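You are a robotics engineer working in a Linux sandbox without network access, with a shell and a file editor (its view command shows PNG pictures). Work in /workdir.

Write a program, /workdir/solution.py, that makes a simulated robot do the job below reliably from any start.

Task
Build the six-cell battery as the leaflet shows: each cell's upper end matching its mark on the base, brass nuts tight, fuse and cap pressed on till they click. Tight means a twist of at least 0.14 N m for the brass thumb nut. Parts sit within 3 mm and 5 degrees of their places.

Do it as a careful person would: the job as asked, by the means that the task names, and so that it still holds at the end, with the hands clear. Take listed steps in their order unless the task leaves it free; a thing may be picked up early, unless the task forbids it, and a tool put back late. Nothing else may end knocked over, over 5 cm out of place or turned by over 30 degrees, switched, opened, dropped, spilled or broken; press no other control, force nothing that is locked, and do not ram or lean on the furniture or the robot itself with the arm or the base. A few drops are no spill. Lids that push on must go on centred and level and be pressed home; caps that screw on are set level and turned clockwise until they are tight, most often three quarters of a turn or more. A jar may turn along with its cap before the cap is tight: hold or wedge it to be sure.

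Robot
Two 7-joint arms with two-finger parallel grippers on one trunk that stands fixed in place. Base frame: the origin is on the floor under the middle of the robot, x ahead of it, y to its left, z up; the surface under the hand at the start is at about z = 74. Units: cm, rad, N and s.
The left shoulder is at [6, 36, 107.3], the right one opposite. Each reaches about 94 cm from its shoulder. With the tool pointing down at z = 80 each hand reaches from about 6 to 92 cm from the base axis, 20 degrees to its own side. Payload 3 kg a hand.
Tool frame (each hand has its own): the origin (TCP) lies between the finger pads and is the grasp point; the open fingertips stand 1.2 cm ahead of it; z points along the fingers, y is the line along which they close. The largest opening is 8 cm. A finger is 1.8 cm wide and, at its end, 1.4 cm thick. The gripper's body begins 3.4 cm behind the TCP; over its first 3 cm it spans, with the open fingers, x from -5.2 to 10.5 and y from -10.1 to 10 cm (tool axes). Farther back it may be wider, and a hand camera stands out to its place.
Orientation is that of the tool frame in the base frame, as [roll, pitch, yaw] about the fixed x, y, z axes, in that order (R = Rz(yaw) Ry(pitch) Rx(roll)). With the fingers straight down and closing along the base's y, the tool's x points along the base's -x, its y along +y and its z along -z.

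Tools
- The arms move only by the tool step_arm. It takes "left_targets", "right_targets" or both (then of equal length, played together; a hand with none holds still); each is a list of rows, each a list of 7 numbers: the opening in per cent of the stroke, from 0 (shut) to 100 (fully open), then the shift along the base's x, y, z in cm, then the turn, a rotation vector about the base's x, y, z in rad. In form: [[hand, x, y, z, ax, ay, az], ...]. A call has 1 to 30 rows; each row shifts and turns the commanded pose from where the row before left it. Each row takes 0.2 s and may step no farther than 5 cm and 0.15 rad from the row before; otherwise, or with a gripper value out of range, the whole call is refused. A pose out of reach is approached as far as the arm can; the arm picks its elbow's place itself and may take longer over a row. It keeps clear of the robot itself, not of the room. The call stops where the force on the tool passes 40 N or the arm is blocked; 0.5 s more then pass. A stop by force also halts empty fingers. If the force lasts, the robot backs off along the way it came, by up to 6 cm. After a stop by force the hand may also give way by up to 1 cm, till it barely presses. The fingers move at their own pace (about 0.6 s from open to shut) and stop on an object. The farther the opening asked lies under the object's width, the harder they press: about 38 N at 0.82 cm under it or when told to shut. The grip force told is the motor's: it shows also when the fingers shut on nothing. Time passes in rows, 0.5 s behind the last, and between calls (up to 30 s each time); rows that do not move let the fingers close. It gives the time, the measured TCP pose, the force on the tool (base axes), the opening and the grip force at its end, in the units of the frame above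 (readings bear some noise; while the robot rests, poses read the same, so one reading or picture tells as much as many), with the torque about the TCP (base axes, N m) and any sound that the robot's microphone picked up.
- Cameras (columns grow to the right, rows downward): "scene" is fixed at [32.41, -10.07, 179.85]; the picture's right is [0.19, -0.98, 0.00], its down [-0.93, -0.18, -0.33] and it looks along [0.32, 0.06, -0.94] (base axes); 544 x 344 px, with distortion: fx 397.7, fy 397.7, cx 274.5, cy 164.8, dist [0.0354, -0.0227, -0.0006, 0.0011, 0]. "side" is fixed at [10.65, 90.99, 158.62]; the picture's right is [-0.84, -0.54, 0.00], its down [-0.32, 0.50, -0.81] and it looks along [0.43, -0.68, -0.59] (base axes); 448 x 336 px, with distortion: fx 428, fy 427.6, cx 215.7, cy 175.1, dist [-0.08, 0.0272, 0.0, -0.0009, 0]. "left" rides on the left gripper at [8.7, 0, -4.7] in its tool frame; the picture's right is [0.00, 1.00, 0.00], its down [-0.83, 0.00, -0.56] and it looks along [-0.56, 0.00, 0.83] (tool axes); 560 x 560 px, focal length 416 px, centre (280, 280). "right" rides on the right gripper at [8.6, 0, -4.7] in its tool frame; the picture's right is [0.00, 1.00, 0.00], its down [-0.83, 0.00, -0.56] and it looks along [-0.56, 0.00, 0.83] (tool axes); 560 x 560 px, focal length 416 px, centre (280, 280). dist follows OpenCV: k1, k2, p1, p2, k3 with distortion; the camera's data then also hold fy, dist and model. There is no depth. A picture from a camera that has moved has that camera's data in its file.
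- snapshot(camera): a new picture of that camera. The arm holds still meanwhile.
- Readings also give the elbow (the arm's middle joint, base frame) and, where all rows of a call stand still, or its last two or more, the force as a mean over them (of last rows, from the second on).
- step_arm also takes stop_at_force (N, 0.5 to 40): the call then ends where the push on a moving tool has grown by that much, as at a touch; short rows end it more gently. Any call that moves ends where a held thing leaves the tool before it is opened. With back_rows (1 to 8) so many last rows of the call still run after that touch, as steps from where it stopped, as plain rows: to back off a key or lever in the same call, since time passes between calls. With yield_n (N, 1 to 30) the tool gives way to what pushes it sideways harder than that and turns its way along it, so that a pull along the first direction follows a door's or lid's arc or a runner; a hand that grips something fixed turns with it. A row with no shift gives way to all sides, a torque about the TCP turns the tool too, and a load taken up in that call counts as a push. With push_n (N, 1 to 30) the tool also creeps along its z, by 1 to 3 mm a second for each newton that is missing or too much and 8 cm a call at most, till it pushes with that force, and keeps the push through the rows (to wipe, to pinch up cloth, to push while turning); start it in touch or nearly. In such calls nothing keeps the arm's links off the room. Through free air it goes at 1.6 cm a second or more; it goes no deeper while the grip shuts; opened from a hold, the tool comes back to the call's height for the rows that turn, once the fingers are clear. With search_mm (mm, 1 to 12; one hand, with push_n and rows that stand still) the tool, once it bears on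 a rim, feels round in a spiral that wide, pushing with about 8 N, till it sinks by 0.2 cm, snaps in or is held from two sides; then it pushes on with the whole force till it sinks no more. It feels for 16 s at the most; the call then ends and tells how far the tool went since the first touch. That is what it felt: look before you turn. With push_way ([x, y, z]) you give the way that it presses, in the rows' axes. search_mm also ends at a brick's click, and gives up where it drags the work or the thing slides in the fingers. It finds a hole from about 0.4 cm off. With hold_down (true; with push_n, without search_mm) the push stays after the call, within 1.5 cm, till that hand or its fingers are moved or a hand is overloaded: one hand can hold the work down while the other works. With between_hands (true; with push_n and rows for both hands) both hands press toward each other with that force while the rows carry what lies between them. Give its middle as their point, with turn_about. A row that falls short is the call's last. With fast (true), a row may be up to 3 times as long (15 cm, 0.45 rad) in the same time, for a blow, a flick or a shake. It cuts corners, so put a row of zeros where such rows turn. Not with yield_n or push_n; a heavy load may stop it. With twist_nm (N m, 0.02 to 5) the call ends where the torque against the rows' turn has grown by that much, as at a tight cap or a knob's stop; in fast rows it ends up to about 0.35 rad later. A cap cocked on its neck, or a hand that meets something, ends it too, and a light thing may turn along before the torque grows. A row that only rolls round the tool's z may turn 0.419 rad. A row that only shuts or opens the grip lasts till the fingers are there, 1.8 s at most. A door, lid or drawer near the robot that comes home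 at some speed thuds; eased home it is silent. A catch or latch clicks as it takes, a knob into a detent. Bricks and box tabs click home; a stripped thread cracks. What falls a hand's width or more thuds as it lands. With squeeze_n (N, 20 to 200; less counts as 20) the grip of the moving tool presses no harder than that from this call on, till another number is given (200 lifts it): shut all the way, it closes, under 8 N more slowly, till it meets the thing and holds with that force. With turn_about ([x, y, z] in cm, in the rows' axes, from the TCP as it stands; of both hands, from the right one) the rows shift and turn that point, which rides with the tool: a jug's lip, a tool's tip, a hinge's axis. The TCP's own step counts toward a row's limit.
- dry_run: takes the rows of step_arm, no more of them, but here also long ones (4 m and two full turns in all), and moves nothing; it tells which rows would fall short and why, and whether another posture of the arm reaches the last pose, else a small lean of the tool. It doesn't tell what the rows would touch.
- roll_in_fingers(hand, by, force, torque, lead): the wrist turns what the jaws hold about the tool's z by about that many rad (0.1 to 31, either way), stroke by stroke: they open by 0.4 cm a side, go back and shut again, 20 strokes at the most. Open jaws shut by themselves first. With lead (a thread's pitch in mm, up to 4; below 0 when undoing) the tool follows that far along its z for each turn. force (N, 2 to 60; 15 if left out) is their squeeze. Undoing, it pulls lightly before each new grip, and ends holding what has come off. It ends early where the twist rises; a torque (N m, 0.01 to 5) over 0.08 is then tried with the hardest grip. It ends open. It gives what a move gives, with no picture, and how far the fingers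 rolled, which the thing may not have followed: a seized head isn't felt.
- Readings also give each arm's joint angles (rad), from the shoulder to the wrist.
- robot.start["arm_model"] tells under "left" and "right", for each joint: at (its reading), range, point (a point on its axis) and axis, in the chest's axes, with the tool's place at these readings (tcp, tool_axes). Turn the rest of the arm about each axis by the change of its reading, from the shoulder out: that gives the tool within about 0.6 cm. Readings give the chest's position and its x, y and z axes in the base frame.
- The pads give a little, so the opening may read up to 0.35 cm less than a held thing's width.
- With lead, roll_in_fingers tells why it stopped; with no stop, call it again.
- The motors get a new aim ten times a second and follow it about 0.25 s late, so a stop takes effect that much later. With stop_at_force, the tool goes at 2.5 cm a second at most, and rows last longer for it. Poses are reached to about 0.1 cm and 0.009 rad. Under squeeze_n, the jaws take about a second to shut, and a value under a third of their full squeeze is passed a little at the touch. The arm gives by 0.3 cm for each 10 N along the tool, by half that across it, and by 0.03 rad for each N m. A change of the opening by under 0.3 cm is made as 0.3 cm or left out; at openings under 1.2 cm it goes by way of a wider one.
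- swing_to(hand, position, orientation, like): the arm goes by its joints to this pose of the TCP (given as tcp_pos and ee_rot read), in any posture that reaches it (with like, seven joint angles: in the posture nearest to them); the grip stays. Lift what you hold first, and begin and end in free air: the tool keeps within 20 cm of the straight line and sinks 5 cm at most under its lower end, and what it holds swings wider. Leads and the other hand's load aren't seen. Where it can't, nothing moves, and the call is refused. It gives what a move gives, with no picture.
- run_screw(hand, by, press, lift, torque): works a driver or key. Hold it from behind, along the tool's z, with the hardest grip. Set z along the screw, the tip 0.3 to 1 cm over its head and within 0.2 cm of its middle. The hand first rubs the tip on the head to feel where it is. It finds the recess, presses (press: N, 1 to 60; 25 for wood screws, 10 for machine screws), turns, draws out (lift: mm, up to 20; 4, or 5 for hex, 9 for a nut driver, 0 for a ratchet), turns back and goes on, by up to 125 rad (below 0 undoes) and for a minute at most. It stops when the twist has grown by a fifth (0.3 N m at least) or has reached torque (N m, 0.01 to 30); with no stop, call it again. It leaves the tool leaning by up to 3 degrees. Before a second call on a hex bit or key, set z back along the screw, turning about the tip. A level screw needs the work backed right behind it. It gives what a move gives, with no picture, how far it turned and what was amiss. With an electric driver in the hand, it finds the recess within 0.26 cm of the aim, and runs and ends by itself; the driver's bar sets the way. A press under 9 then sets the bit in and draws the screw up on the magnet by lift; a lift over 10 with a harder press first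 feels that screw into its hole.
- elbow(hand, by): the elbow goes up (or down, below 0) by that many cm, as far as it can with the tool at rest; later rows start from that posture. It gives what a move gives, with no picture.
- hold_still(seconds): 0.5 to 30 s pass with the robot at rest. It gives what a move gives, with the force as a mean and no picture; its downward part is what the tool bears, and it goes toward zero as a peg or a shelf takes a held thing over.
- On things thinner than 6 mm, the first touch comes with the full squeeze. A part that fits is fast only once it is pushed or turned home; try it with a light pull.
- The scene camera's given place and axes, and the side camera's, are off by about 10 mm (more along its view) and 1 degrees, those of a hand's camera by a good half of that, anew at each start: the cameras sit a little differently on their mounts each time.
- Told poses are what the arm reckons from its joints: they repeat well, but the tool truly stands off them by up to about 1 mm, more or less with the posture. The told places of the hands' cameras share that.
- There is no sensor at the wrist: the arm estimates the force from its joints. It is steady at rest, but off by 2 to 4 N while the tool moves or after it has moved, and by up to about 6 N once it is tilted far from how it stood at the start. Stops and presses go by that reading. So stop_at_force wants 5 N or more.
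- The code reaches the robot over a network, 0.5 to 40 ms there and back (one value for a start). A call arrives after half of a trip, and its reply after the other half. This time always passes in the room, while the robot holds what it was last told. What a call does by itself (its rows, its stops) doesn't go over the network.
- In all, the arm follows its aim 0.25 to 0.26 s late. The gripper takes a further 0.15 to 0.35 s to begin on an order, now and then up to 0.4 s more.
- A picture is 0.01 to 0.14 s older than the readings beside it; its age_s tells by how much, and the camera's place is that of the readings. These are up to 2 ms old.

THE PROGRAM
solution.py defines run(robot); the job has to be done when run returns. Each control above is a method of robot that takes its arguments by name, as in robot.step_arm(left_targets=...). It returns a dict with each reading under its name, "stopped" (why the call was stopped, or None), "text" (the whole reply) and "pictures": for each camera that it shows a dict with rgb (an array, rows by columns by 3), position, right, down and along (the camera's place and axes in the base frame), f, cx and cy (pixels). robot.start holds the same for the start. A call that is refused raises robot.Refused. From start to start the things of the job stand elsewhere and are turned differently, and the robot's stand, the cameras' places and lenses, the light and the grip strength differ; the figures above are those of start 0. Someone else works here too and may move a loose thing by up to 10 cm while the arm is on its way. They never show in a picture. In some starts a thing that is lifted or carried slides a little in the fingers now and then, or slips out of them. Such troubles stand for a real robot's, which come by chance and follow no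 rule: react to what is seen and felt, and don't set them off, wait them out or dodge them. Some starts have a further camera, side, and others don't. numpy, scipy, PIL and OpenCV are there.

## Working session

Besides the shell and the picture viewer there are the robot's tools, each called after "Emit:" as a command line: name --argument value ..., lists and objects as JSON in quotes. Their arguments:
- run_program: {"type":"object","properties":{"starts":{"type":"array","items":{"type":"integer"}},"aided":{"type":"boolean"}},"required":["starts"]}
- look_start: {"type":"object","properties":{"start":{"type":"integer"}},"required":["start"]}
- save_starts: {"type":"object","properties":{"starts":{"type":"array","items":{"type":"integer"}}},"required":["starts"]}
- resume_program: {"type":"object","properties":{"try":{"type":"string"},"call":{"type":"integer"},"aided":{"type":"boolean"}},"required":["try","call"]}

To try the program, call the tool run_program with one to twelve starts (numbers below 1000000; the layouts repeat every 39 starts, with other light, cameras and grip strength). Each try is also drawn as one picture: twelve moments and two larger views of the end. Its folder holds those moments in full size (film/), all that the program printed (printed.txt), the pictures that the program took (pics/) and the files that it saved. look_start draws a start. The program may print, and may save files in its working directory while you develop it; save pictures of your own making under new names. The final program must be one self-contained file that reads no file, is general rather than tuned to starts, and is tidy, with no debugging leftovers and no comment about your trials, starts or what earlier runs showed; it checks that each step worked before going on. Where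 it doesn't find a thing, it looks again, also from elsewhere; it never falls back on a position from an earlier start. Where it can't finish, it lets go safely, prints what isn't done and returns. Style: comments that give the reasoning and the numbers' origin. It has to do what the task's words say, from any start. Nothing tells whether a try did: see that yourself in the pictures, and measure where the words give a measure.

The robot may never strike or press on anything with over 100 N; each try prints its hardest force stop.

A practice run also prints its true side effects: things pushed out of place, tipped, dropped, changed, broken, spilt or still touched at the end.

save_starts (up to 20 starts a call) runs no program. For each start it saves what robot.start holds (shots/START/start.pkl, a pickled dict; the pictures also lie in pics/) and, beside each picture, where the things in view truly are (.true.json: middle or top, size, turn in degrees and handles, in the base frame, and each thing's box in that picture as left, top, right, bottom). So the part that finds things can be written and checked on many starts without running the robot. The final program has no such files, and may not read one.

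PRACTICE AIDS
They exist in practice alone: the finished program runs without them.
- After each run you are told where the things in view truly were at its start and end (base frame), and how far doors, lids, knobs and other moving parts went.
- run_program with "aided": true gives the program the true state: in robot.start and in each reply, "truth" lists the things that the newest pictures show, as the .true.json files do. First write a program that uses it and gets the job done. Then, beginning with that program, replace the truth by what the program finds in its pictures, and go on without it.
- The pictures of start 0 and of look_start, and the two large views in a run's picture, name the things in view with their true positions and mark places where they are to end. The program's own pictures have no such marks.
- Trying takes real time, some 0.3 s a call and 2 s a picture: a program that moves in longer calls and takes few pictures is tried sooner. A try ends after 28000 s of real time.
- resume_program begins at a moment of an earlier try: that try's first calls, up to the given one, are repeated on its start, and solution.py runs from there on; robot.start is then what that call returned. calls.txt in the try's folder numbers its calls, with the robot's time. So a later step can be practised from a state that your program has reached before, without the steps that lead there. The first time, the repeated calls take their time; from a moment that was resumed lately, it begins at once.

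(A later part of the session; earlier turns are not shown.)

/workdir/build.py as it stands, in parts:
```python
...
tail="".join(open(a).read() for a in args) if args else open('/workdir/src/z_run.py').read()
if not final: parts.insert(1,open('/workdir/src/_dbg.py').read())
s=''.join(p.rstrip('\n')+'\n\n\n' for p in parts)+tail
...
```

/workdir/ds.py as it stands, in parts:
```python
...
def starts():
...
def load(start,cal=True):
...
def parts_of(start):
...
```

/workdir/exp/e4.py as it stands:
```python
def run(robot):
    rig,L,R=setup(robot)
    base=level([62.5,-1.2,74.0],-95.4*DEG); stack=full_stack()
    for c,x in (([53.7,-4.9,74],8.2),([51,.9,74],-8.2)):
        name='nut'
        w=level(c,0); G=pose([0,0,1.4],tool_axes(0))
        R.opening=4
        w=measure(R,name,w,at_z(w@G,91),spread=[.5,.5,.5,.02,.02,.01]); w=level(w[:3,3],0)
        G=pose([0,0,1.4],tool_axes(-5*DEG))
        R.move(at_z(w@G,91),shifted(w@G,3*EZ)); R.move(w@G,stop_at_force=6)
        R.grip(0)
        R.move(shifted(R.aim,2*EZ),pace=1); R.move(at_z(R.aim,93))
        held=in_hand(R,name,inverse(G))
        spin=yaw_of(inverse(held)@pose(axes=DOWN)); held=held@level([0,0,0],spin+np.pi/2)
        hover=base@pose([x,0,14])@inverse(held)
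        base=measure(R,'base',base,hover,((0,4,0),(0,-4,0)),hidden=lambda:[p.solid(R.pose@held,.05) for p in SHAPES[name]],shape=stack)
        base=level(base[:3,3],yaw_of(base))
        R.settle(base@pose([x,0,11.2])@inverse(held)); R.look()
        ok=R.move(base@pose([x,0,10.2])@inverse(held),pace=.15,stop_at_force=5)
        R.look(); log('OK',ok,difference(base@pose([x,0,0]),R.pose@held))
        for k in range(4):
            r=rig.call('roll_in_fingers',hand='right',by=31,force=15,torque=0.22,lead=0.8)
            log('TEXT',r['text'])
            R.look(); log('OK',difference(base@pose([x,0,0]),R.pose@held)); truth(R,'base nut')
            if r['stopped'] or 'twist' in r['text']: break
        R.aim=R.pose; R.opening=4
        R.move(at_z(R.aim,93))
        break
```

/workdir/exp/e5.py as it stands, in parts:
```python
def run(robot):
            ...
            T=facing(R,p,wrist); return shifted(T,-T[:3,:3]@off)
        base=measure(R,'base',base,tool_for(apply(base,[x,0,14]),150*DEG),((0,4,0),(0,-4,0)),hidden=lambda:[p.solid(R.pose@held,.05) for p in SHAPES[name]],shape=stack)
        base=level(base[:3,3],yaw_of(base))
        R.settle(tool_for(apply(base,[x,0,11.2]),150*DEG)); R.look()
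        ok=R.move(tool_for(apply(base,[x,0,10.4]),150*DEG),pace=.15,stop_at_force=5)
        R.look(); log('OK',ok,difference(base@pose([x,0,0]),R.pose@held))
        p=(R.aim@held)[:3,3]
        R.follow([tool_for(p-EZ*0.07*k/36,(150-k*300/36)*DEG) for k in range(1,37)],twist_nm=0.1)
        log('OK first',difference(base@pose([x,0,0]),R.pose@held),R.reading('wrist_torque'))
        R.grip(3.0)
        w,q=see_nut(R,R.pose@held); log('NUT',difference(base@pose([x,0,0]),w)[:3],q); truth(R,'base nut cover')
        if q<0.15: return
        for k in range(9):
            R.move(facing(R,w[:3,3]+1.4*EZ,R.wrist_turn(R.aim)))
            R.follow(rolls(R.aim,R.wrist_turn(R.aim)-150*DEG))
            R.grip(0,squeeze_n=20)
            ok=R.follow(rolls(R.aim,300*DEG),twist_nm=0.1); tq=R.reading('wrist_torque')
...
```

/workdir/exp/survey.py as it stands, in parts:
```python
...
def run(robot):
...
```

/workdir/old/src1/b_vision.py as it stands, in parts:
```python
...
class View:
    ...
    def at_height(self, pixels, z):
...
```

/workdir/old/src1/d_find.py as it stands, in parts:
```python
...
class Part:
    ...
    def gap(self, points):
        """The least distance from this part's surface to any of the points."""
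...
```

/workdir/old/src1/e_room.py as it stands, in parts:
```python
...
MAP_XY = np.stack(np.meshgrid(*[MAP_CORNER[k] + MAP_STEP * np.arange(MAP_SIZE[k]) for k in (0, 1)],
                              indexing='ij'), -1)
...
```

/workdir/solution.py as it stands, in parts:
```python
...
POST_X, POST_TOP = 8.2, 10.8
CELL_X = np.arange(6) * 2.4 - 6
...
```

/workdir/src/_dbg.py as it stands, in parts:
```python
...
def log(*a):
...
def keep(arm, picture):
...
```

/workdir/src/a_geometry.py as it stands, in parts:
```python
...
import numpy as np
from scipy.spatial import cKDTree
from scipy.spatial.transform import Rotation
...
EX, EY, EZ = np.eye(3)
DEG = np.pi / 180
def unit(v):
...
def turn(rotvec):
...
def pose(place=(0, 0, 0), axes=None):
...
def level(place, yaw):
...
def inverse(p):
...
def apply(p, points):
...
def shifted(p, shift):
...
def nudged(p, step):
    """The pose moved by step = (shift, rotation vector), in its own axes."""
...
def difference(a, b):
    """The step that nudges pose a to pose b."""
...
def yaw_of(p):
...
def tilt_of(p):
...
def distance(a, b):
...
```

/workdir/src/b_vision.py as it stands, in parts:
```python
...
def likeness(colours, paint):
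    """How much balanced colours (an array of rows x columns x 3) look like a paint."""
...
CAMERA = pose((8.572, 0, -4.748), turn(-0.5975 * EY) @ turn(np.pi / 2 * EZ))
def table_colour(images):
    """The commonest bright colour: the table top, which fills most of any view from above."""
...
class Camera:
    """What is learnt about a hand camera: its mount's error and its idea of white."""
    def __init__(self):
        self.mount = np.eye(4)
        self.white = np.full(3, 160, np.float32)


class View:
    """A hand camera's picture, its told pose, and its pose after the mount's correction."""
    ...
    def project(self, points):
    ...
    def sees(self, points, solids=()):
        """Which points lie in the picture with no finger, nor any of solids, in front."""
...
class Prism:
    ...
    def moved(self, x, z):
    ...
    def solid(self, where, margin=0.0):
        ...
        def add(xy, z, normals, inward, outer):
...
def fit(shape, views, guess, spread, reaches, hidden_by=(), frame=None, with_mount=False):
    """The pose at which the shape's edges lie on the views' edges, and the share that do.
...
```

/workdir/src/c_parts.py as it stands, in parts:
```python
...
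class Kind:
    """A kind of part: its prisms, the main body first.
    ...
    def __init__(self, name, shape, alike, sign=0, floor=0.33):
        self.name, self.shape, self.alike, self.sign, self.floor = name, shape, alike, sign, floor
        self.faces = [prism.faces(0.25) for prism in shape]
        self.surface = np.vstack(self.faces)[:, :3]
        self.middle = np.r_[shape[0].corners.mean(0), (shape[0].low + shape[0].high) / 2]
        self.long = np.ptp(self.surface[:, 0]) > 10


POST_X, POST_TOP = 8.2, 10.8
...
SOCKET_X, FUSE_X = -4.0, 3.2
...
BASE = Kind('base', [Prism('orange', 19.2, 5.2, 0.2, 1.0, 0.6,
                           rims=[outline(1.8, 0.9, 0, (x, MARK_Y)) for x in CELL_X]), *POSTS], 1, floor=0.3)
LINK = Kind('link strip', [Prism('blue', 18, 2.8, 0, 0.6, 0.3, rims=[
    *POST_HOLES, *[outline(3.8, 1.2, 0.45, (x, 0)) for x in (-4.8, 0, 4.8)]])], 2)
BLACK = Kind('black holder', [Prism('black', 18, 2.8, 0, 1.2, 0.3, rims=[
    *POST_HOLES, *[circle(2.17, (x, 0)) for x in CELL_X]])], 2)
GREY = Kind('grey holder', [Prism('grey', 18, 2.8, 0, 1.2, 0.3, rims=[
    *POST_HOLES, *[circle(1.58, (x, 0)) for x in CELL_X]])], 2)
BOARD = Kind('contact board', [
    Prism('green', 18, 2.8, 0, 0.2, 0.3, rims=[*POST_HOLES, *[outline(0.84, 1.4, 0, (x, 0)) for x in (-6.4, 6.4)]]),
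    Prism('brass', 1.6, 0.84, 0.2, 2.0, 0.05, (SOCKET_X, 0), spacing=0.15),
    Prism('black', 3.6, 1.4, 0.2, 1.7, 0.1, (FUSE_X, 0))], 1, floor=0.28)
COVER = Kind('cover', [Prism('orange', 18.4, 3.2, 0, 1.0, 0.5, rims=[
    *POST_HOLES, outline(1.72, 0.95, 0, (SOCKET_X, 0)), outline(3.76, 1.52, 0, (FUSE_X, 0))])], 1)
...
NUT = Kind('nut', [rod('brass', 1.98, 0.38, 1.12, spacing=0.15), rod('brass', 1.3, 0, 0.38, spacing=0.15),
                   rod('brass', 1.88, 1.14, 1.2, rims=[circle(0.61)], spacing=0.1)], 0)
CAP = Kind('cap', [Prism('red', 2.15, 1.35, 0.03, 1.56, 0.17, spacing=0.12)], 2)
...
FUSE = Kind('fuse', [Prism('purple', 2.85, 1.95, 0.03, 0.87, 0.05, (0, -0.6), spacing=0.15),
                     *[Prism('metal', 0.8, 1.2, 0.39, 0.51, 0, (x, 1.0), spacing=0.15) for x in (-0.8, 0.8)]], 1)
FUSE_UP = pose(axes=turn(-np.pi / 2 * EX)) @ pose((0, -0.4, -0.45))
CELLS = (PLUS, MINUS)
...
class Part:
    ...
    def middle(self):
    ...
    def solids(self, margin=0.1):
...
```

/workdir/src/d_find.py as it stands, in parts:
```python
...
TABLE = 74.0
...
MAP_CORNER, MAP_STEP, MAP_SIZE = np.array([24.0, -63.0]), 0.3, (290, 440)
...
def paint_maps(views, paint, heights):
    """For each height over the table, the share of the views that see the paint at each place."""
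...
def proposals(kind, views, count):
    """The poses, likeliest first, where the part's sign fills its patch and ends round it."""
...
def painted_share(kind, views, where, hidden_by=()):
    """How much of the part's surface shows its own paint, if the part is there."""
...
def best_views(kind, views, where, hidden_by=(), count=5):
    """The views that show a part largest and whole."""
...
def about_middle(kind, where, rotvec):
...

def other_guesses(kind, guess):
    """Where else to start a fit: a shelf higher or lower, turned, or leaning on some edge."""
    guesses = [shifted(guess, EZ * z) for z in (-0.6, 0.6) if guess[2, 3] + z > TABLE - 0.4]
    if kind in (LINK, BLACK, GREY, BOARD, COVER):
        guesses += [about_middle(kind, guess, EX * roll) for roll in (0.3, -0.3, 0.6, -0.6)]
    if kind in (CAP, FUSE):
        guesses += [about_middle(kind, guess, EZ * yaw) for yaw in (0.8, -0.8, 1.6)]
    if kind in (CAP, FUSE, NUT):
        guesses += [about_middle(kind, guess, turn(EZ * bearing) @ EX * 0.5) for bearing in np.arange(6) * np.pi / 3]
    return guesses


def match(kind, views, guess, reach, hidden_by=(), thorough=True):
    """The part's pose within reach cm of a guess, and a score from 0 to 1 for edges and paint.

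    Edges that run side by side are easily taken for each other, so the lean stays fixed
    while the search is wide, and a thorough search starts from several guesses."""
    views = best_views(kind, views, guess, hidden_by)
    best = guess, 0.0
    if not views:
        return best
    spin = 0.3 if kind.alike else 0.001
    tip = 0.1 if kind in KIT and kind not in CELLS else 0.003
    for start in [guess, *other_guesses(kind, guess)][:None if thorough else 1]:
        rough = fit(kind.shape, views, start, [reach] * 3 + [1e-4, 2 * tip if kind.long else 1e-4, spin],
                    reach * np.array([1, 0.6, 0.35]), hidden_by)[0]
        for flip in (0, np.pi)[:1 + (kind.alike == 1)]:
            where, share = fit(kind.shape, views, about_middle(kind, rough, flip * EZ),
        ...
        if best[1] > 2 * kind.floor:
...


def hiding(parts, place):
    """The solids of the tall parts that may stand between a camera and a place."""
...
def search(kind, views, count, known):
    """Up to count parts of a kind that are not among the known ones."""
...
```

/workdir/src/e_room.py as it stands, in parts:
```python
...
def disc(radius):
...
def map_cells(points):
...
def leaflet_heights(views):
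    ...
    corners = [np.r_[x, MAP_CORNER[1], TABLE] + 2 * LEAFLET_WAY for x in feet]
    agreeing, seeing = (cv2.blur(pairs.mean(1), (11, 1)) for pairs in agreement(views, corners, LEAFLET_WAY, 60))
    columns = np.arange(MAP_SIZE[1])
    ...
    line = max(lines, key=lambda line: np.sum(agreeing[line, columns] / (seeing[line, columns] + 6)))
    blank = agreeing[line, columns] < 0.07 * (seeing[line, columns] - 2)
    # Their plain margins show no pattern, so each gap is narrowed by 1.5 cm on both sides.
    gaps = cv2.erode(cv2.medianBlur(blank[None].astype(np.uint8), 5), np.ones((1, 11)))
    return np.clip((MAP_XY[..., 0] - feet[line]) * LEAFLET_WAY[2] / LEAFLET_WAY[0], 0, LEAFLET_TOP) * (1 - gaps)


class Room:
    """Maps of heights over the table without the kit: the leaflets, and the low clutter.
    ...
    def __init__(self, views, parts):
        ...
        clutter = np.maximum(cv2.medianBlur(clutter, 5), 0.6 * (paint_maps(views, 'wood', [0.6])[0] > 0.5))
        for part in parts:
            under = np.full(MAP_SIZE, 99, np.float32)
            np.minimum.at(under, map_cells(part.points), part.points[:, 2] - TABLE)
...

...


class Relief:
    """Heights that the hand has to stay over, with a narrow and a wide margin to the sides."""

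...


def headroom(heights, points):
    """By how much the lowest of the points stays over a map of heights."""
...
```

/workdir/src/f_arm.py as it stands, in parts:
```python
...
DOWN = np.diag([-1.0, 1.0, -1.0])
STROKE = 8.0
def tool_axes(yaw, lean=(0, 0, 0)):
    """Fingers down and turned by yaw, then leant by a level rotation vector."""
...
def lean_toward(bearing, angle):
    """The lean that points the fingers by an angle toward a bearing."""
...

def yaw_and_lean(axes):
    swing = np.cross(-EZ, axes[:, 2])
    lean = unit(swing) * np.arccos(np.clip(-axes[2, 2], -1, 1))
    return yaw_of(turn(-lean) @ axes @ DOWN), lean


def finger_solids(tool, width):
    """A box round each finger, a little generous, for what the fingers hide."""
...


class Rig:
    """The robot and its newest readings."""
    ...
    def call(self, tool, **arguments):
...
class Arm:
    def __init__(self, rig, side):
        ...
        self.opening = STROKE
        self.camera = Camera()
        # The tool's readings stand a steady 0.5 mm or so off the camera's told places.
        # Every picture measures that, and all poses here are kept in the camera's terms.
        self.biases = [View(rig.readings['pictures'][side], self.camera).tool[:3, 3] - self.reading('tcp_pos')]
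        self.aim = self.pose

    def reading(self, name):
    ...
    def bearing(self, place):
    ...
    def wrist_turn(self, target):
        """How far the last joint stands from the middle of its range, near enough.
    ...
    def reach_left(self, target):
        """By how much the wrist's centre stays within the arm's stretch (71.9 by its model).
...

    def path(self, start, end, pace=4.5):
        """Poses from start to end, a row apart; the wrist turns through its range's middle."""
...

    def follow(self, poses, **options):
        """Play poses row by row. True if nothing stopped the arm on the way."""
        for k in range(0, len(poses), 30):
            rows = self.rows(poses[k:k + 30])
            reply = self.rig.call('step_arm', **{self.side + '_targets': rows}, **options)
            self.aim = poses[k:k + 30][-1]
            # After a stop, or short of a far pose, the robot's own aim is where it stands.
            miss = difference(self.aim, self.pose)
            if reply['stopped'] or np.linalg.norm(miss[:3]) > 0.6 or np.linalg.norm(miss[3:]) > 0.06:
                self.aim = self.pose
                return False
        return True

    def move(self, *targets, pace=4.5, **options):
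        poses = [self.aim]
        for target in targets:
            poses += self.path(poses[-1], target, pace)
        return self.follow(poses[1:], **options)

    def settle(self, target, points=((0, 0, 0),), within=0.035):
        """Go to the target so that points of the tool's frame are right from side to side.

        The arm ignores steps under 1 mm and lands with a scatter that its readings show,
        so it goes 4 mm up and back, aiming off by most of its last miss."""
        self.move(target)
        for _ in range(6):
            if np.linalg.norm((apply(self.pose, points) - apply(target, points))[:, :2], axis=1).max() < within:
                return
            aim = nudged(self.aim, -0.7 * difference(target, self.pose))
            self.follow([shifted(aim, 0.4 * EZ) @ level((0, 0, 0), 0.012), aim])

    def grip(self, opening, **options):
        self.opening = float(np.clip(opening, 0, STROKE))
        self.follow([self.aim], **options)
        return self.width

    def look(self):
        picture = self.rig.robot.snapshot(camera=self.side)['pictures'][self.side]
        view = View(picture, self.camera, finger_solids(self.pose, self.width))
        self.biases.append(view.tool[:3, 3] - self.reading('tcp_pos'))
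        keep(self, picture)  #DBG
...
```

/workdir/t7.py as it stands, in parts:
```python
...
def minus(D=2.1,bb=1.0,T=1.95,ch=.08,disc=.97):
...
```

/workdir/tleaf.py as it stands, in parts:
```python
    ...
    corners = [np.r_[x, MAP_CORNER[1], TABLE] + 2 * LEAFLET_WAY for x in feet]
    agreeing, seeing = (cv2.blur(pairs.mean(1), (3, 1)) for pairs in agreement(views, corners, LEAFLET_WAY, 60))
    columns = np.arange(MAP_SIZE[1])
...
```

View /workdir/tmp/m.png

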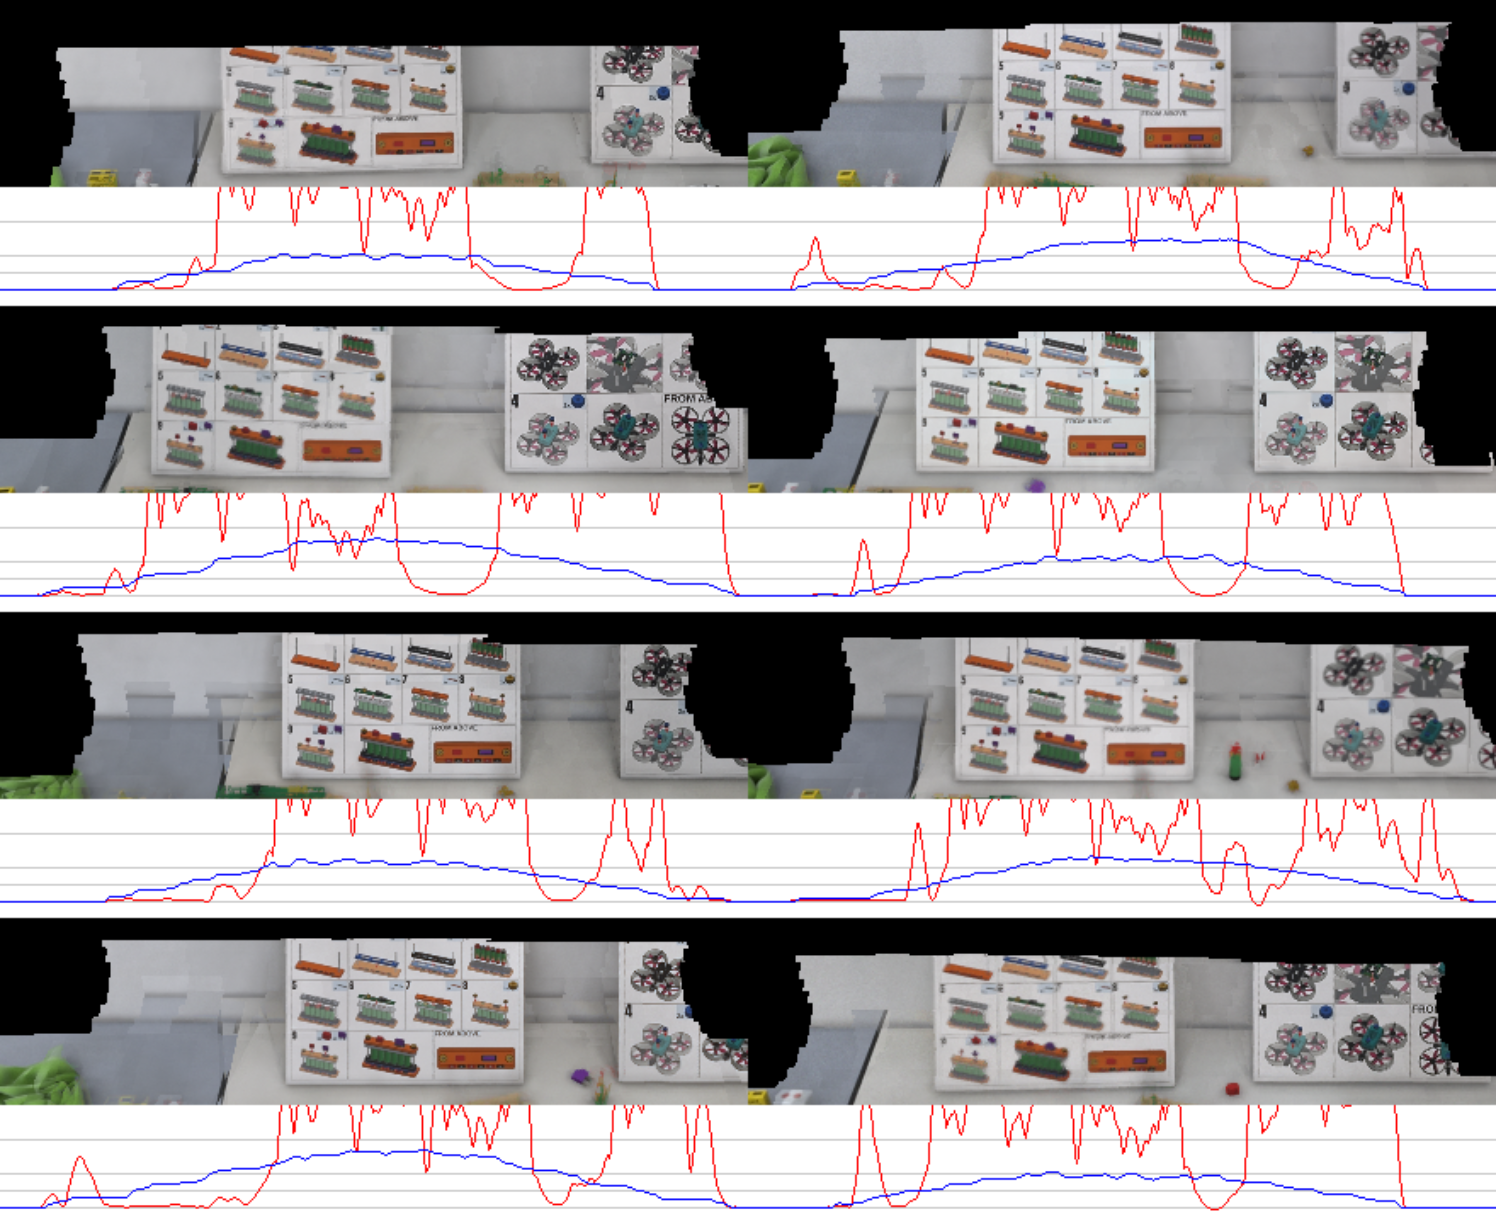

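```bash
cd /workdir && python3 - <<'E'
p='/workdir/src/e_room.py'; s=open(p).read()
s=s.replace("cv2.blur(pairs.mean(1), (11, 1))","cv2.blur(pairs.mean(1), (3, 1))")
a=s.index("    blank = agreeing"); b=s.index("    return np.clip((MAP_XY")
s=s[:a]+'''    blank = agreeing[line, columns] < 0.42 * (seeing[line, columns] - 2)
    # A blank under 8 cm wide lies between two pictures. The window of 7 cells has narrowed the others.
    gaps = cv2.dilate(cv2.erode(blank[None].astype(np.uint8), np.ones((1, 27))), np.ones((1, 31)))
'''+s[b:]
open(p,'w').write(s)

p='/workdir/src/f_arm.py'; s=open(p).read()
s=s.replace('''def finger_solids(tool, width):''','''def block_points(xs, ys, zs, spacing=1.0):
    """Points all over a box, given its limits along each axis."""
    grid = np.stack(np.meshgrid(*[np.linspace(*span, int(np.ptp(span) / spacing) + 2) for span in (xs, ys, zs)]), -1)
    inner = np.zeros(grid.shape[:3], bool)
    inner[1:-1, 1:-1, 1:-1] = True
    return grid[~inner]


# The hand in its tool frame, measured in pictures: body, the box on its back, camera, strut, wrist.
HAND = np.vstack([
    block_points((-2.2, 2.2), (-10, 10), (-9.5, -3.4), 1.3),
    block_points((-5.2, -2.2), (-1.6, 1.6), (-7.4, -3.7)),
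    block_points((7.5, 9.6), (-1.2, 1.2), (-5.9, -4.1)),
    block_points((8.6, 10.6), (-1.2, 1.2), (-7.4, -5.9)),
    np.linspace((2.2, 0, -8.6), (8.1, 0, -6.2), 8),
    [(4.4 * np.cos(a), 4.4 * np.sin(a), z) for a in np.arange(16) * np.pi / 8 for z in (-10.3, -13, -16, -20)]])
# One finger, from its pad outward: 1.8 wide, and 1.4 thick at its tip, 2.6 at its root.
TIP = 1.2
FINGER = np.vstack([block_points((-0.9, 0.9), (0, thick), (z, z), 0.35)
                    for z, thick in ((TIP, 1.4), (0, 1.7), (-1.7, 2.2), (-3.4, 2.6))])
FINGER = np.unique(FINGER, axis=0)


def finger_points(opening):
    points = FINGER + (0, opening / 2, 0)
    return np.vstack([points, points * (1, -1, 1)])


def finger_solids(tool, width):''')
s=s.replace('''        self.camera = Camera()
''','''        self.camera = Camera()
        # The part in the hand, and its pose in the tool's frame.
        self.load, self.held = None, None
        self.home = pose((40, 50 * self.sign, 110), DOWN)
''')
s=s.replace('''    def path(self, start, end, pace=4.5):''','''    def might_reach(self, target):
        # The last joint turns 164 degrees each way; 10 are kept for the rough reckoning.
        return self.reach_left(target) > 0.8 and abs(self.wrist_turn(target)) < 154 * DEG

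    def reaches(self, *targets):
        """Whether the robot's own dry run gets through these poses."""
        poses = [self.aim]
        for target in targets:
            poses += self.path(poses[-1], target)[::-6][::-1]
        rows = self.rows(poses[1:])
        try:
            return 'every row is in reach' in self.rig.robot.dry_run(**{self.side + '_targets': rows})['text']
        except self.rig.robot.Refused:
            return False

    def path(self, start, end, pace=4.5):''')
a=s.index("    def follow(self"); 
s=s[:a]+'''    def follow(self, poses, **options):
        """Play poses row by row. True if the arm got to the last one."""
        for k in range(0, len(poses), 30):
            rows = self.rows(poses[k:k + 30])
            reply = self.rig.call('step_arm', **{self.side + '_targets': rows}, **options)
            self.aim = poses[k:k + 30][-1]
            # After a stop, or short of a far pose, the robot's own aim is where it stands.
            miss = difference(self.aim, self.pose)
            if reply['stopped'] or np.linalg.norm(miss[:3]) > 0.6 or np.linalg.norm(miss[3:]) > 0.06:
                self.aim = self.pose
            if self.load and self.width < 0.2:
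                lost, self.load = self.load, None
                raise Trouble(f'the {lost.kind.name} slipped out of the fingers')
            if reply['stopped']:
                return False
        return self.aim is poses[-1]

    def move(self, *targets, pace=4.5, **options):
        poses = [self.aim]
        for target in targets:
            poses += self.path(poses[-1], target, pace)
        return self.follow(poses[1:], **options)

    def settle(self, target, points, within=0.035):
        """Go to the target so that points of the tool's frame are right from side to side.

        The arm ignores steps under 1 mm and lands with a scatter that its readings show,
        so it goes 4 mm up and back, aiming off by most of its last miss."""
        def miss():
            return np.linalg.norm((apply(self.pose, points) - apply(target, points))[:, :2], axis=1).max()

        if miss() > 0.3:
            self.move(target, pace=2)
        for _ in range(6):
            if miss() < within:
                return
            aim = nudged(self.aim, -0.7 * difference(target, self.pose))
            self.follow([shifted(aim, 0.4 * EZ) @ level((0, 0, 0), 0.012), aim])

    def grip(self, opening, **options):
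        self.opening = float(np.clip(opening, 0, STROKE))
        self.follow([self.aim], **options)
        return self.width

    def look(self, past_load=True):
        picture = self.rig.robot.snapshot(camera=self.side)['pictures'][self.side]
        view = View(picture, self.camera, finger_solids(self.pose, self.width))
        self.biases.append(view.tool[:3, 3] - self.reading('tcp_pos'))
        if self.load and past_load:
            view.solids += Part(self.load.kind, view.tool @ self.held).solids()
        keep(self, picture)  #DBG
        return view
'''
s=s.replace('''class Rig:''','''class Trouble(Exception):
    """Something is not as expected; the bench has to be looked over again."""


class Rig:''')
open(p,'w').write(s)
E
cat > src/g_plan.py <<'E'
# ---------------------------------------------------------------------------
# Planning: how to take a part, and how to hold the tool where it goes
# ---------------------------------------------------------------------------

# Ways to hold each kind: the point between the pads, the tool's yaw, the width there, the
# least height of the fingertips over the part's underside, and a cost.
def strip_holds(width, thickness):
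    # Held 4 cm toward the camera, a strip has its near post under the camera's strut,
    # where the hand is highest, so it can be guided far down the posts.
    return [((x * np.cos(yaw), 0, thickness / 2), yaw + np.pi, width, thickness / 2 - 0.2, 0.1 * abs(x - 4))
            for x in (4, 3, 5.5, 7, 1.5, 0, -2, -4, -6.5) for yaw in (0, np.pi)]


ALL_ROUND = np.arange(24) * 15 * DEG
HOLDS = {
    BASE: [((x, 0, 8.5), yaw, 0.5, 7.8, 0) for x in (-POST_X, POST_X) for yaw in (np.pi / 2, -np.pi / 2)],
    LINK: strip_holds(2.8, 0.6), BLACK: strip_holds(2.8, 1.2), GREY: strip_holds(2.8, 1.2),
    COVER: strip_holds(3.2, 1.0),
    # The board is too thin for its edges; it is held by its fuse block, or else by its socket.
    BOARD: [((x, 0, 1.0), yaw, width, 0.5, cost + 0.3 * (x * np.cos(yaw) > 0))
            for x, width, cost in ((FUSE_X, 1.4, 0), (SOCKET_X, 0.84, 1.5)) for yaw in (0, np.pi)],
    # Held this high, a cell stands in its hole before the hand comes down to the posts.
    **{kind: [((0, 0, 6.1), yaw, 2.1, 5.2, 0) for yaw in ALL_ROUND] for kind in CELLS},
    NUT: [((0, 0, 0.75), yaw, 1.95, 0.18, 0) for yaw in ALL_ROUND],
    CAP: [((0, 0, 1.0), k * np.pi / 2, (1.35, 2.15)[k % 2], 0.5, (0.3, 0)[k % 2]) for k in range(4)],
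    FUSE: [*[((0, -0.35, 0.45), yaw, 2.85, 0.08, 0) for yaw in (np.pi / 2, -np.pi / 2)],
           *[((0, -0.4, 0.45), yaw, 3.2, 0.1, 0.5) for yaw in (0, np.pi)]],
}
# Leans about the line of closing. Over the table the camera comes down at 25 degrees one way,
# the box on the hand's back at 45 the other way.
PITCHES = np.array([0, 8, -8, 15, -15, 23, -23, 31, -31, -39]) * DEG
# Turns (about the tool's x and z) off a square grip; the jaws bring the part round as they shut.
SKEWS = np.array([(0, 0), (9, 0), (-9, 0), (17, 0), (-17, 0), (26, 0), (-26, 0), (0, 22), (0, -22),
                  (12, 22), (12, -22), (-12, 22), (-12, -22)]) * DEG


class Grasp:
    """One way to take a part: the tool's pose, and the part's pose in the shut jaws."""

    def __init__(self, part, hold, pitch, skew):
        point, yaw, self.width, floor, cost = hold
        self.part, self.square = part, not skew.any()
        axes = tool_axes(yaw, lean_toward(yaw, pitch))
        # The lower corner of a fingertip, 0.9 from its middle, just keeps its height.
        ahead = TIP - (point[2] - floor - 0.9 * abs(np.sin(pitch))) / np.cos(pitch)
        centred = pose(point, axes)
        self.held = inverse(centred @ pose((0, 0, -ahead)))
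        self.opening = self.width + 1.2 + 1.5 * abs(skew[1])
        tool = part.pose @ centred @ pose(axes=turn((skew[0], 0, skew[1]))) @ pose((0, 0, -ahead))
        # A finger that dips beside the part has to stay over what the part rests on.
        rests_on = max(apply(part.pose, part.kind.corners)[:, 2].min(), TABLE - 0.1) + 0.05
        lowest = apply(tool, finger_points(self.opening))[:, 2].min()
        self.shallow = max(rests_on - lowest, 0) / max(-tool[2, 2], 0.3)
        self.tool = tool @ pose((0, 0, -self.shallow))
        self.held = pose((0, 0, self.shallow)) @ self.held
        self.bite = point[2] * 2 - floor - self.shallow
        self.cost = cost + 2 * np.arccos(np.clip(-tool[2, 2], -1, 1)) + 4 * np.abs(skew).sum() + 2 * self.shallow


def grasps(part, skewed):
    """Square grasps, or skewed ones, that leave the pads at least 3 mm of the part."""
    skews = SKEWS[1:None if part.kind in (CAP, FUSE) else 7] if skewed else SKEWS[:1]
    if part.kind in (BASE, *CELLS) and skewed:
        return []
    found = [Grasp(part, hold, pitch, skew) for hold in HOLDS[part.kind] for skew in skews
             for pitch in PITCHES[:1 if part.kind.name == 'base' else None]]
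    return [grasp for grasp in found if grasp.bite > 0.3]


def crowding(relief, tool, opening):
    """A cost for how near the hand comes to things; None if it would touch a known one."""
    hand, fingers = apply(tool, HAND), apply(tool, finger_points(opening))
    room = headroom(relief.wide, hand)
    if room < 0.3 or headroom(relief.narrow, fingers) < -0.15:
        return None
    return (0.5 * max(1.2 - room, 0) + 0.3 * (headroom(relief.wide, fingers) < -0.15)
            + 1.5 * np.clip(0.5 - headroom(relief.clutter, hand), 0, 2.5)
            + 1.5 * np.clip(-0.2 - headroom(relief.clutter, fingers), 0, 1.5))


def strain(arm, tool):
    """A cost for how near a pose is to the ends of the arm's reach and of its wrist's turn."""
    return 0.1 * max(4 - arm.reach_left(tool), 0) + 0.15 * (arm.wrist_turn(tool) / np.pi * 2) ** 2


def picks(arms, part, relief, skewed=False):
    """(cost, arm, grasp) for all clear ways to take a part, cheapest first."""
    found = []
    for grasp in grasps(part, skewed):
        able = [arm for arm in arms if arm.might_reach(grasp.tool)]
        # The last 3 cm go along the fingers, so that is checked from both ends.
        if able and crowding(relief, grasp.tool @ pose((0, 0, -3)), grasp.opening) is not None:
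            cost = crowding(relief, grasp.tool, grasp.opening)
            if cost is not None:
                found += [(grasp.cost + cost + strain(arm, grasp.tool), arm, grasp) for arm in able]
    return sorted(found, key=lambda pick: pick[0])


class Step:
    """A part's place on the battery; heights are its underside's, over the base's underside.

    It meets the battery at mouth and ends at seat. force is what it may take to get there."""

    def __init__(self, kind, x, mouth, seat, force, yaw=0.0):
        self.kind, self.x, self.mouth, self.seat, self.force, self.yaw = kind, x, mouth, seat, force, yaw
        self.upright = FUSE_UP if kind is FUSE else np.eye(4)

    def place(self, battery, z, spin=0.0):
        """The part's pose at a height. It stays level: a fitted lean is mostly the fit's error."""
        return level(apply(battery, (self.x, 0, z)), yaw_of(battery) + self.yaw + spin) @ self.upright

    def spins(self, arm, battery, held):
        """The turns about the upright at which the part may go on."""
        if self.kind in (BOARD, COVER):
            return [0.0]
        tool = self.place(battery, self.mouth) @ inverse(held)
        if self.kind is NUT:
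            # As far anticlockwise as the wrist goes, ready for the first stroke.
            return [150 * DEG - arm.wrist_turn(tool)]
        # The fingers of a cell have to stand across the row.
        spin = yaw_of(battery) + np.pi / 2 - np.arctan2(tool[1, 1], tool[0, 1]) if self.kind in CELLS else 0.0
        return [spin, spin + np.pi]


def puts(arm, held, step, battery, relief):
    """(cost, spin, height of release) for all clear ways to put a held part on, cheapest first."""
    found = []
    for spin in step.spins(arm, battery, held):
        tool = step.place(battery, step.seat, spin) @ inverse(held)
        lean, cant = np.arccos(np.clip(-tool[2, 2], -1, 1)), abs(tool[2, 1])
        # A nut is turned by the wrist; the fuse's holder leaves no room for a finger below it.
        if cant > 0.12 or lean > {NUT: 4, FUSE: 72}.get(step.kind, 25) * DEG:
            continue
        # The two lowest strips may be let go early: the posts guide them the rest of the way.
        early = max(0.3 - headroom(relief.wide, apply(tool, HAND)), 0)
        ends = [tool, step.place(battery, step.mouth + 2, spin) @ inverse(held)]
        if early <= (5 if step.kind in (LINK, BLACK) else 0) and all(map(arm.might_reach, ends)):
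            found.append((0.4 * early + lean + strain(arm, tool), spin, step.seat + early))
    return sorted(found)


def direct_ways(arms, part, step, battery, relief, around):
    """(cost, arm, grasp) for taking a part straight to its place, cheapest first, each dry-run.

    relief is what stands round the part, around what stands round the place."""
    ways = []
    for cost, arm, grasp in picks(arms, part, relief):
        for more, spin, height in puts(arm, grasp.held, step, battery, around)[:1]:
            ways.append((cost + more, arm, grasp, step.place(battery, height, spin) @ inverse(grasp.held)))
    for cost, arm, grasp, goal in sorted(ways, key=lambda way: way[0])[:6]:
        if arm.reaches(grasp.tool, shifted(goal, 8 * EZ), goal):
            yield cost, arm, grasp
E
python3 - <<'E'
p='/workdir/src/c_parts.py'; s=open(p).read()
s=s.replace('''        self.long = np.ptp(self.surface[:, 0]) > 10
''','''        self.corners = self.surface[ConvexHull(self.surface).vertices]
        self.long = np.ptp(self.surface[:, 0]) > 10
''')
open(p,'w').write(s)
p='/workdir/src/a_geometry.py'; s=open(p).read()
s=s.replace("import cKDTree","import ConvexHull, cKDTree")
open(p,'w').write(s)
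E
cat > tplan.py <<'E'
from ds import *
import time
class FakeRobot:
    class Refused(Exception): pass
    def dry_run(self,**k): return {'text':'every row is in reach'}
def fake_arms():
    out=[]
    for side in ('left','right'):
        a=Arm.__new__(Arm); a.side=side; a.sign=1 if side=='left' else -1; a.shoulder=np.array([6,36*a.sign,107.3]); a.opening=8
        a.aim=a.home=pose((40,50*a.sign,110),DOWN); a.rig=type('R',(),{'robot':FakeRobot()}); a.load=None; out.append(a)
    return out
def room_of(s):
    f=f'/workdir/tmp/room{s}.pkl'
    if not os.path.exists(f):
        S,C=load(s); pickle.dump(Room(S['left']+S['right'],parts_of(s)).__dict__,open(f,'wb'))
    r=Room.__new__(Room); r.__dict__=pickle.load(open(f,'rb')); return r
if __name__=='__main__':
  arms=fake_arms()
  for s in [int(a) for a in sys.argv[1:]] or starts():
    P=parts_of(s); R=room_of(s); t0=time.time(); o=[]
    for p in P:
        rel=Relief(R,[q for q in P if q is not p]); k=picks(arms,p,rel); tag=''
        if not k: k=picks(arms,p,rel,True); tag='s'
        if not k:
            rel=Relief(R,P[:1]); k=picks(arms,p,rel) or picks(arms,p,rel,True); tag='B'
        o.append(f"{p.kind.name[:4]} "+(f"{k[0][0]:.1f}{tag}" if k else f"NONE{p.middle[:2]}"))
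    print(s,' '.join(o),f'{time.time()-t0:.0f}s',flush=True)
E
python3 tplan.py
```

```text
39 base 0.1 plus 0.5 plus 0.0 plus 0.0 minu 0.3 minu 1.1 minu 0.4 link 0.4 blac 0.4 grey 0.2 cove 0.4 nut 0.1 nut 0.0 cap 0.1 fuse 2.0 1s
40 base 0.0 plus 0.0 plus 0.0 plus 0.0 minu 0.1 minu 0.0 minu 0.0 link 0.5 blac 0.6 grey 0.2 cont 1.3s cove 0.4 nut 0.2 nut 5.6 cap 0.6 fuse 0.5 1s
41 base 0.1 plus 0.0 plus 0.0 plus 0.0 minu 0.0 minu 0.0 minu 0.0 link 0.6 blac 0.4 grey 0.4 cont 1.4s cove 0.3 nut 0.3 nut 0.0 cap 0.1 fuse 1.0 1s
42 base 0.1 plus 0.0 plus 0.0 plus 0.0 minu 0.0 minu 0.0 minu 0.0 link 1.4 blac 0.1 grey 0.3 cont 2.7s cove 0.2 nut 0.3 nut 0.1 cap 0.1 fuse 0.8 1s
43 base 0.0 plus 0.0 plus 0.0 plus 0.0 minu 0.2 minu 0.0 minu 0.0 link 0.5 blac 0.4 grey 0.1 cont 1.3s cove 0.0 nut 0.1 nut 0.1 cap 0.1 fuse 3.5s 1s
44 base 0.0 plus 0.7 plus 0.0 plus 0.0 minu 0.0 minu 0.0 minu 0.0 link 0.0 blac 0.4 grey 0.5 cont 0.3 cove 0.5 nut 0.4 nut 2.7s cap 0.0 fuse 0.9 1s
45 base 0.0 plus 0.8 plus 0.0 plus 0.8 minu 0.0 minu 0.0 minu 0.0 link 0.2 blac 0.2 grey 0.0 cont 2.9s cove 0.1 nut 0.1 nut 2.3 cap 6.2s fuse 0.8 1s
46 base 0.0 plus 0.0 plus 0.0 plus 0.0 minu 0.0 minu 0.0 minu 0.0 link 0.5 blac 0.3 grey 1.8s cont 0.3 cove 0.3 nut 0.3 nut 0.2 cap 0.0 fuse 0.9 1s
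47 base 0.1 plus 0.0 plus 0.0 plus 0.0 minu 0.0 minu 0.0 minu 0.0 link 0.7 blac 0.3 grey 0.2 cont 0.4 cove 0.3 nut 0.1 nut 0.6 cap 1.2 fuse 0.1 1s
48 base 0.0 plus 0.0 plus 0.0 plus 0.0 minu 0.0 minu 0.0 minu 0.0 link 0.4 blac 0.4 grey 0.2 cont 0.3 cove 0.4 nut 0.5 nut 0.1 cap 0.0 fuse 6.2s 1s
49 base 0.1 plus 0.0 plus 0.0 plus 0.0 minu 0.0 minu 0.0 minu 0.0 link 0.5 blac 0.1 grey 0.1 cont 1.8 cove 0.1 nut 0.4 nut 0.0 cap 3.1s fuse 0.7 1s
50 base 0.1 plus 0.5 plus NONE[ 93.161 -25.052] plus 0.0 minu 0.0 minu 0.0 minu 0.0 link NONE[57.145  3.957] blac 0.1 grey 0.1 cont 0.2 cove 0.1 nut 0.2 nut 0.1 cap 0.1 fuse 2.4s 1s
51 base 0.1 plus 0.0 plus 0.0 plus 0.0 minu 0.0 minu 0.0 minu 0.0 link 0.1 blac 0.4 grey 0.1 cont 2.6 cove 0.3 nut 0.1 nut 0.1 cap 0.3 fuse 0.1 1s
52 base 0.1 plus 0.3 plus 0.0 plus 0.0 minu 0.0 minu 1.1 minu 0.2 link 3.5s blac 0.3 grey 1.2 cont 0.3 cove 0.1 nut 0.1 nut 0.0 cap 1.6 fuse 0.3 1s
```

```bash
cd /workdir && python3 - <<'E'
p='/workdir/src/g_plan.py'; s=open(p).read()
a=s.index('class Step:'); 
s=s[:a]+'''class Step:
    """A part's place on the battery; heights are its underside's, over the base's underside.

    It meets the battery at mouth, is on its way in once it is bite lower, and ends at seat.
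    force is what that may take."""

    def __init__(self, kind, x, mouth, bite, seat, force):
        self.kind, self.x, self.mouth, self.bite, self.seat, self.force = kind, x, mouth, bite, seat, force
        self.upright = FUSE_UP if kind is FUSE else np.eye(4)
        shape = [Prism('purple', 2.85, 0.84, 0, 1.95, 0.05)] if kind is FUSE else kind.shape
        self.shape = [prism.moved(x, seat) for prism in shape]

    def place(self, battery, z, spin=0.0):
        """The part's pose at a height. It stays level: a fitted lean is mostly the fit's error."""
        return level(apply(battery, (self.x, 0, z)), yaw_of(battery) + spin) @ self.upright

    def feet(self, where):
        """The points of the part's underside that have to be right: its holes, or its middle."""
        return apply(where @ inverse(self.upright), np.outer((-1, 1), EX) * (POST_X if self.kind.long else 0.3))

    def spins(self, arm, battery, held):
        """The turns about the upright at which the part may go on."""
        if self.kind in (BOARD, COVER):
            return [0.0]
        tool = self.place(battery, self.mouth) @ inverse(held)
        if self.kind is NUT:
            # As far anticlockwise as the wrist goes, ready for the first stroke.
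            return [150 * DEG - arm.wrist_turn(tool)]
        # The fingers that hold a cell have to stand across the row.
        spin = yaw_of(battery) + np.pi / 2 - np.arctan2(tool[1, 1], tool[0, 1]) if self.kind in CELLS else 0.0
        return [spin, spin + np.pi]


# The leaflet's order. The base's marks read + - + - + - along x, and the board's socket and
# the cover's small window go to the + end. Seats follow from the parts' thicknesses.
MARKS = (PLUS, MINUS) * 3
STEPS = [Step(LINK, 0, POST_TOP, 0.6, 1.0, 7), Step(BLACK, 0, POST_TOP, 0.6, 1.6, 7),
         *[Step(kind, x, 2.8, 0.6, 1.6, 12) for kind, x in zip(MARKS, CELL_X)],
         Step(GREY, 0, POST_TOP, 0.6, 7.6, 8), Step(BOARD, 0, POST_TOP, 0.6, 8.8, 7),
         Step(COVER, 0, POST_TOP, 0.6, 9.0, 7),
         *[Step(NUT, x, POST_TOP, 0.15, 10.0, 12) for x in (POST_X, -POST_X)],
         Step(FUSE, FUSE_X, 11.7, 0.6, 10.5, 14), Step(CAP, SOCKET_X, 10.8, 0.3, 10.1, 28)]
# The battery after so many steps.
BUILT = [Kind('base', BASE.shape + [prism for step in STEPS[:count] for prism in step.shape], 1, floor=0.15)
         for count in range(1, len(STEPS) + 1)]
BUILT.insert(0, BASE)


def puts(arm, held, step, battery, relief):
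    """(cost, spin, height of release) for all clear ways to put a held part on, cheapest first."""
    found = []
    for spin in step.spins(arm, battery, held):
        tool = step.place(battery, step.seat, spin) @ inverse(held)
        # A nut is turned by the wrist, so it needs upright fingers; a fuse lay flat, so it can't have them.
        if abs(tool[2, 1]) > 0.12 or lean_of(tool) > {NUT: 4, FUSE: 72}.get(step.kind, 25) * DEG:
            continue
        # The two lowest strips may be let go early: the posts guide them the rest of the way.
        early = max(0.3 - headroom(relief.wide, apply(tool, HAND)), 0)
        ends = [tool, step.place(battery, step.mouth + 2, spin) @ inverse(held)]
        if early <= (5 if step.kind in (LINK, BLACK) else 0) and all(map(arm.might_reach, ends)):
            lean = 0 if step.kind is FUSE else lean_of(tool)
            found.append((0.4 * early + lean + strain(arm, tool), spin, step.seat + early))
    return sorted(found)


def resting_tool(kind, held, opening):
    """The tool's pose that sets a held part on the table at the origin, as upright as the hand allows."""
    yaw, lean = yaw_and_lean(inverse(held)[:3, :3])
    for share in np.linspace(1, 0, 41):
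        tool = pose(axes=tool_axes(yaw, share * lean))
        low = apply(tool, np.vstack([apply(held, kind.corners), finger_points(opening)]))[:, 2].min()
        tool = shifted(tool, -np.r_[apply(tool @ held, kind.middle)[:2], low])
        if apply(tool, HAND)[:, 2].min() > 0.4:
            break
    return tool


class Bench:
    """What is known to lie where, and the choices that follow from it."""

    # Setting a part down and taking it again is worth about this much in the costs above.
    DETOUR = 2.0

    def __init__(self, arms):
        self.arms, self.room, self.battery, self.loose = arms, None, None, []
        # Tool poses at which the fingers met something on the way down.
        self.blocked = []

    def relief(self, without=None):
        return Relief(self.room, [part for part in (self.battery, *self.loose) if part is not without])

    def picks(self, part, relief, skewed):
        """(cost, arm, grasp) for all clear ways to take a part, cheapest first."""
        found = []
        for grasp in grasps(part, skewed):
            able = [arm for arm in self.arms if arm.might_reach(grasp.tool)]
            # The last 3 cm go along the fingers, so that stretch is checked at both ends.
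            if able and crowding(relief, grasp.tool @ pose((0, 0, -3)), grasp.opening) is not None:
                cost = crowding(relief, grasp.tool, grasp.opening)
                if cost is not None:
                    tips = apply(grasp.tool, [(0, y, TIP) for y in (-2, 2)])
                    cost += 2 * sum(np.linalg.norm(tips - place, axis=1).min() < 1.2 for place in self.blocked)
                    found += [(grasp.cost + cost + strain(arm, grasp.tool), arm, grasp) for arm in able]
        return sorted(found, key=lambda pick: pick[0])

    def any_pick(self, part, relief):
        """The cheapest way to take a part that the robot's dry run allows, or None."""
        found = self.picks(part, relief, False)
        if not found or found[0][0] > 1.5:
            found = sorted(found + self.picks(part, relief, True), key=lambda pick: pick[0])
        return next((pick for pick in found[:12] if pick[1].reaches(pick[2].tool)), None)

    def direct_pick(self, part, step, without):
        """The same, among the ways that let the part go straight on to its place."""
        relief, ways = self.relief(without), []
        for cost, arm, grasp in self.picks(part, relief, False):
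            for more, spin, height in puts(arm, grasp.held, step, self.battery.pose, relief):
                goal = step.place(self.battery.pose, height, spin) @ inverse(grasp.held)
                ways.append((cost + more, arm, grasp, goal))
        return next((way[:3] for way in sorted(ways, key=lambda way: way[0])[:8]
                     if way[1].reaches(way[2].tool, shifted(way[3], 5 * EZ), way[3])), None)

    def next_pick(self, step, parts):
        """The best way to take one of the parts, or else to take something that is in its way."""
        options = [self.direct_pick(part, step, part) for part in parts if step]
        options = [option for option in options if option]
        if min([option[0] for option in options], default=9) > self.DETOUR:
            others = filter(None, [self.any_pick(part, self.relief(part)) for part in parts])
            options += [(cost + self.DETOUR, arm, grasp) for cost, arm, grasp in others]
        if min([option[0] for option in options], default=9) > 2 * self.DETOUR:
            options += [option for part in parts for option in self.clearing_picks(part)]
        return min(options, key=lambda option: option[0], default=None)

    def clearing_picks(self, part):
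        """Ways to take a neighbour that keeps the hand from a part."""
        near = {other: Relief(self.room, [other]) for other in self.loose
                if other is not part and other.gap(part.middle) < 18}
        fixed = Relief(self.room, [self.battery] * (part is not self.battery))
        ways = []
        for cost, _, grasp in [*self.picks(part, fixed, False)[:60], *self.picks(part, fixed, True)[:60]]:
            blockers = [other for other, relief in near.items() if crowding(relief, grasp.tool, grasp.opening) is None]
            if blockers:
                ways.append((cost + 1.5 * self.DETOUR * len(blockers), blockers))
        tried = []
        for cost, blockers in sorted(ways, key=lambda way: way[0]):
            for other in blockers:
                if other not in tried:
                    tried.append(other)
                    pick = self.any_pick(other, self.relief(other))
                    if pick:
                        return [(cost + pick[0], *pick[1:])]
        return []

    def best_put(self, arm, step):
        """(spin, height of release) for the part in the hand, or None if it can't go on as it is held."""
        for _, spin, height in puts(arm, arm.held, step, self.battery.pose, self.relief(arm.load)):
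            goal = step.place(self.battery.pose, height, spin) @ inverse(arm.held)
            if arm.reaches(shifted(goal, 5 * EZ), goal):
                return spin, height
        return None

    def best_spot(self, arm, part, held, opening, first_cost, judge):
        """(cost, tool pose) for setting a part down on the bare table, or None.

        first_cost rates a spot quickly; judge, which is slow, rates the part lying there."""
        relief, resting = self.relief(part), resting_tool(part.kind, held, opening)
        taken = cv2.dilate(((relief.narrow > 0) | ~self.room.bare).astype(np.uint8), disc(1.5))
        footprint = (part.kind.surface - part.kind.middle)[::len(part.kind.surface) // 150]
        options = []
        for x, y in itertools.product(np.arange(40, 74, 2.0), np.arange(-30, 27, 2.0)):
            here = []
            for yaw in yaw_of(part.pose) + np.arange(12) * 30 * DEG:
                spot = level((x, y, TABLE), yaw)
                tool = spot @ resting
                if not taken[map_cells(apply(spot, footprint))].any() and arm.might_reach(tool):
                    cost = crowding(relief, tool, opening)
                    if cost is not None:
                        lying = Part(part.kind, spot @ pose(-part.kind.middle * (1, 1, 0)))
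                        here.append((cost + strain(arm, tool) + first_cost(lying), tool, lying))
            options += sorted(here, key=lambda option: option[0])[:None if part.kind.alike else 1]
        best = np.inf, None
        for cost, tool, lying in sorted(options, key=lambda option: option[0])[:60]:
            # Good enough is good enough: each judgement takes a few dry runs.
            if cost + 1.0 > best[0]:
                break
            cost += judge(lying)
            if cost < best[0] and arm.reaches(shifted(tool, 8 * EZ), tool):
                best = cost, tool
        return None if best[1] is None else best

    def staging_spot(self, arm, step):
        """Where to set the part in the hand down: ready for this step, or else out of the way."""
        part = arm.load
        others = [cKDTree(other.points[::20, :2]) for other in (self.battery, *self.loose) if other is not part]
        finished = Relief(self.room, [Part(BUILT[-1], self.battery.pose), *[p for p in self.loose if p is not part]])
        wanted = step and part.kind is step.kind

        def first_cost(lying):
            # The hand is 20 cm wide, so parts within half of that hinder each other, tall ones most.
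            gaps = np.array([tree.query(lying.middle[:2])[0] for tree in others])
            tall = part.kind in CELLS and not wanted
            return (0.02 * distance(lying.middle[:2], (56, 0)) + 0.15 * max(11 - gaps[0], 0)
                    + (0.2 if tall else 0.02) * np.maximum(12 - gaps, 0).sum())

        def judge(lying):
            pick = self.direct_pick(lying, step, part) if wanted else self.any_pick(lying, finished)
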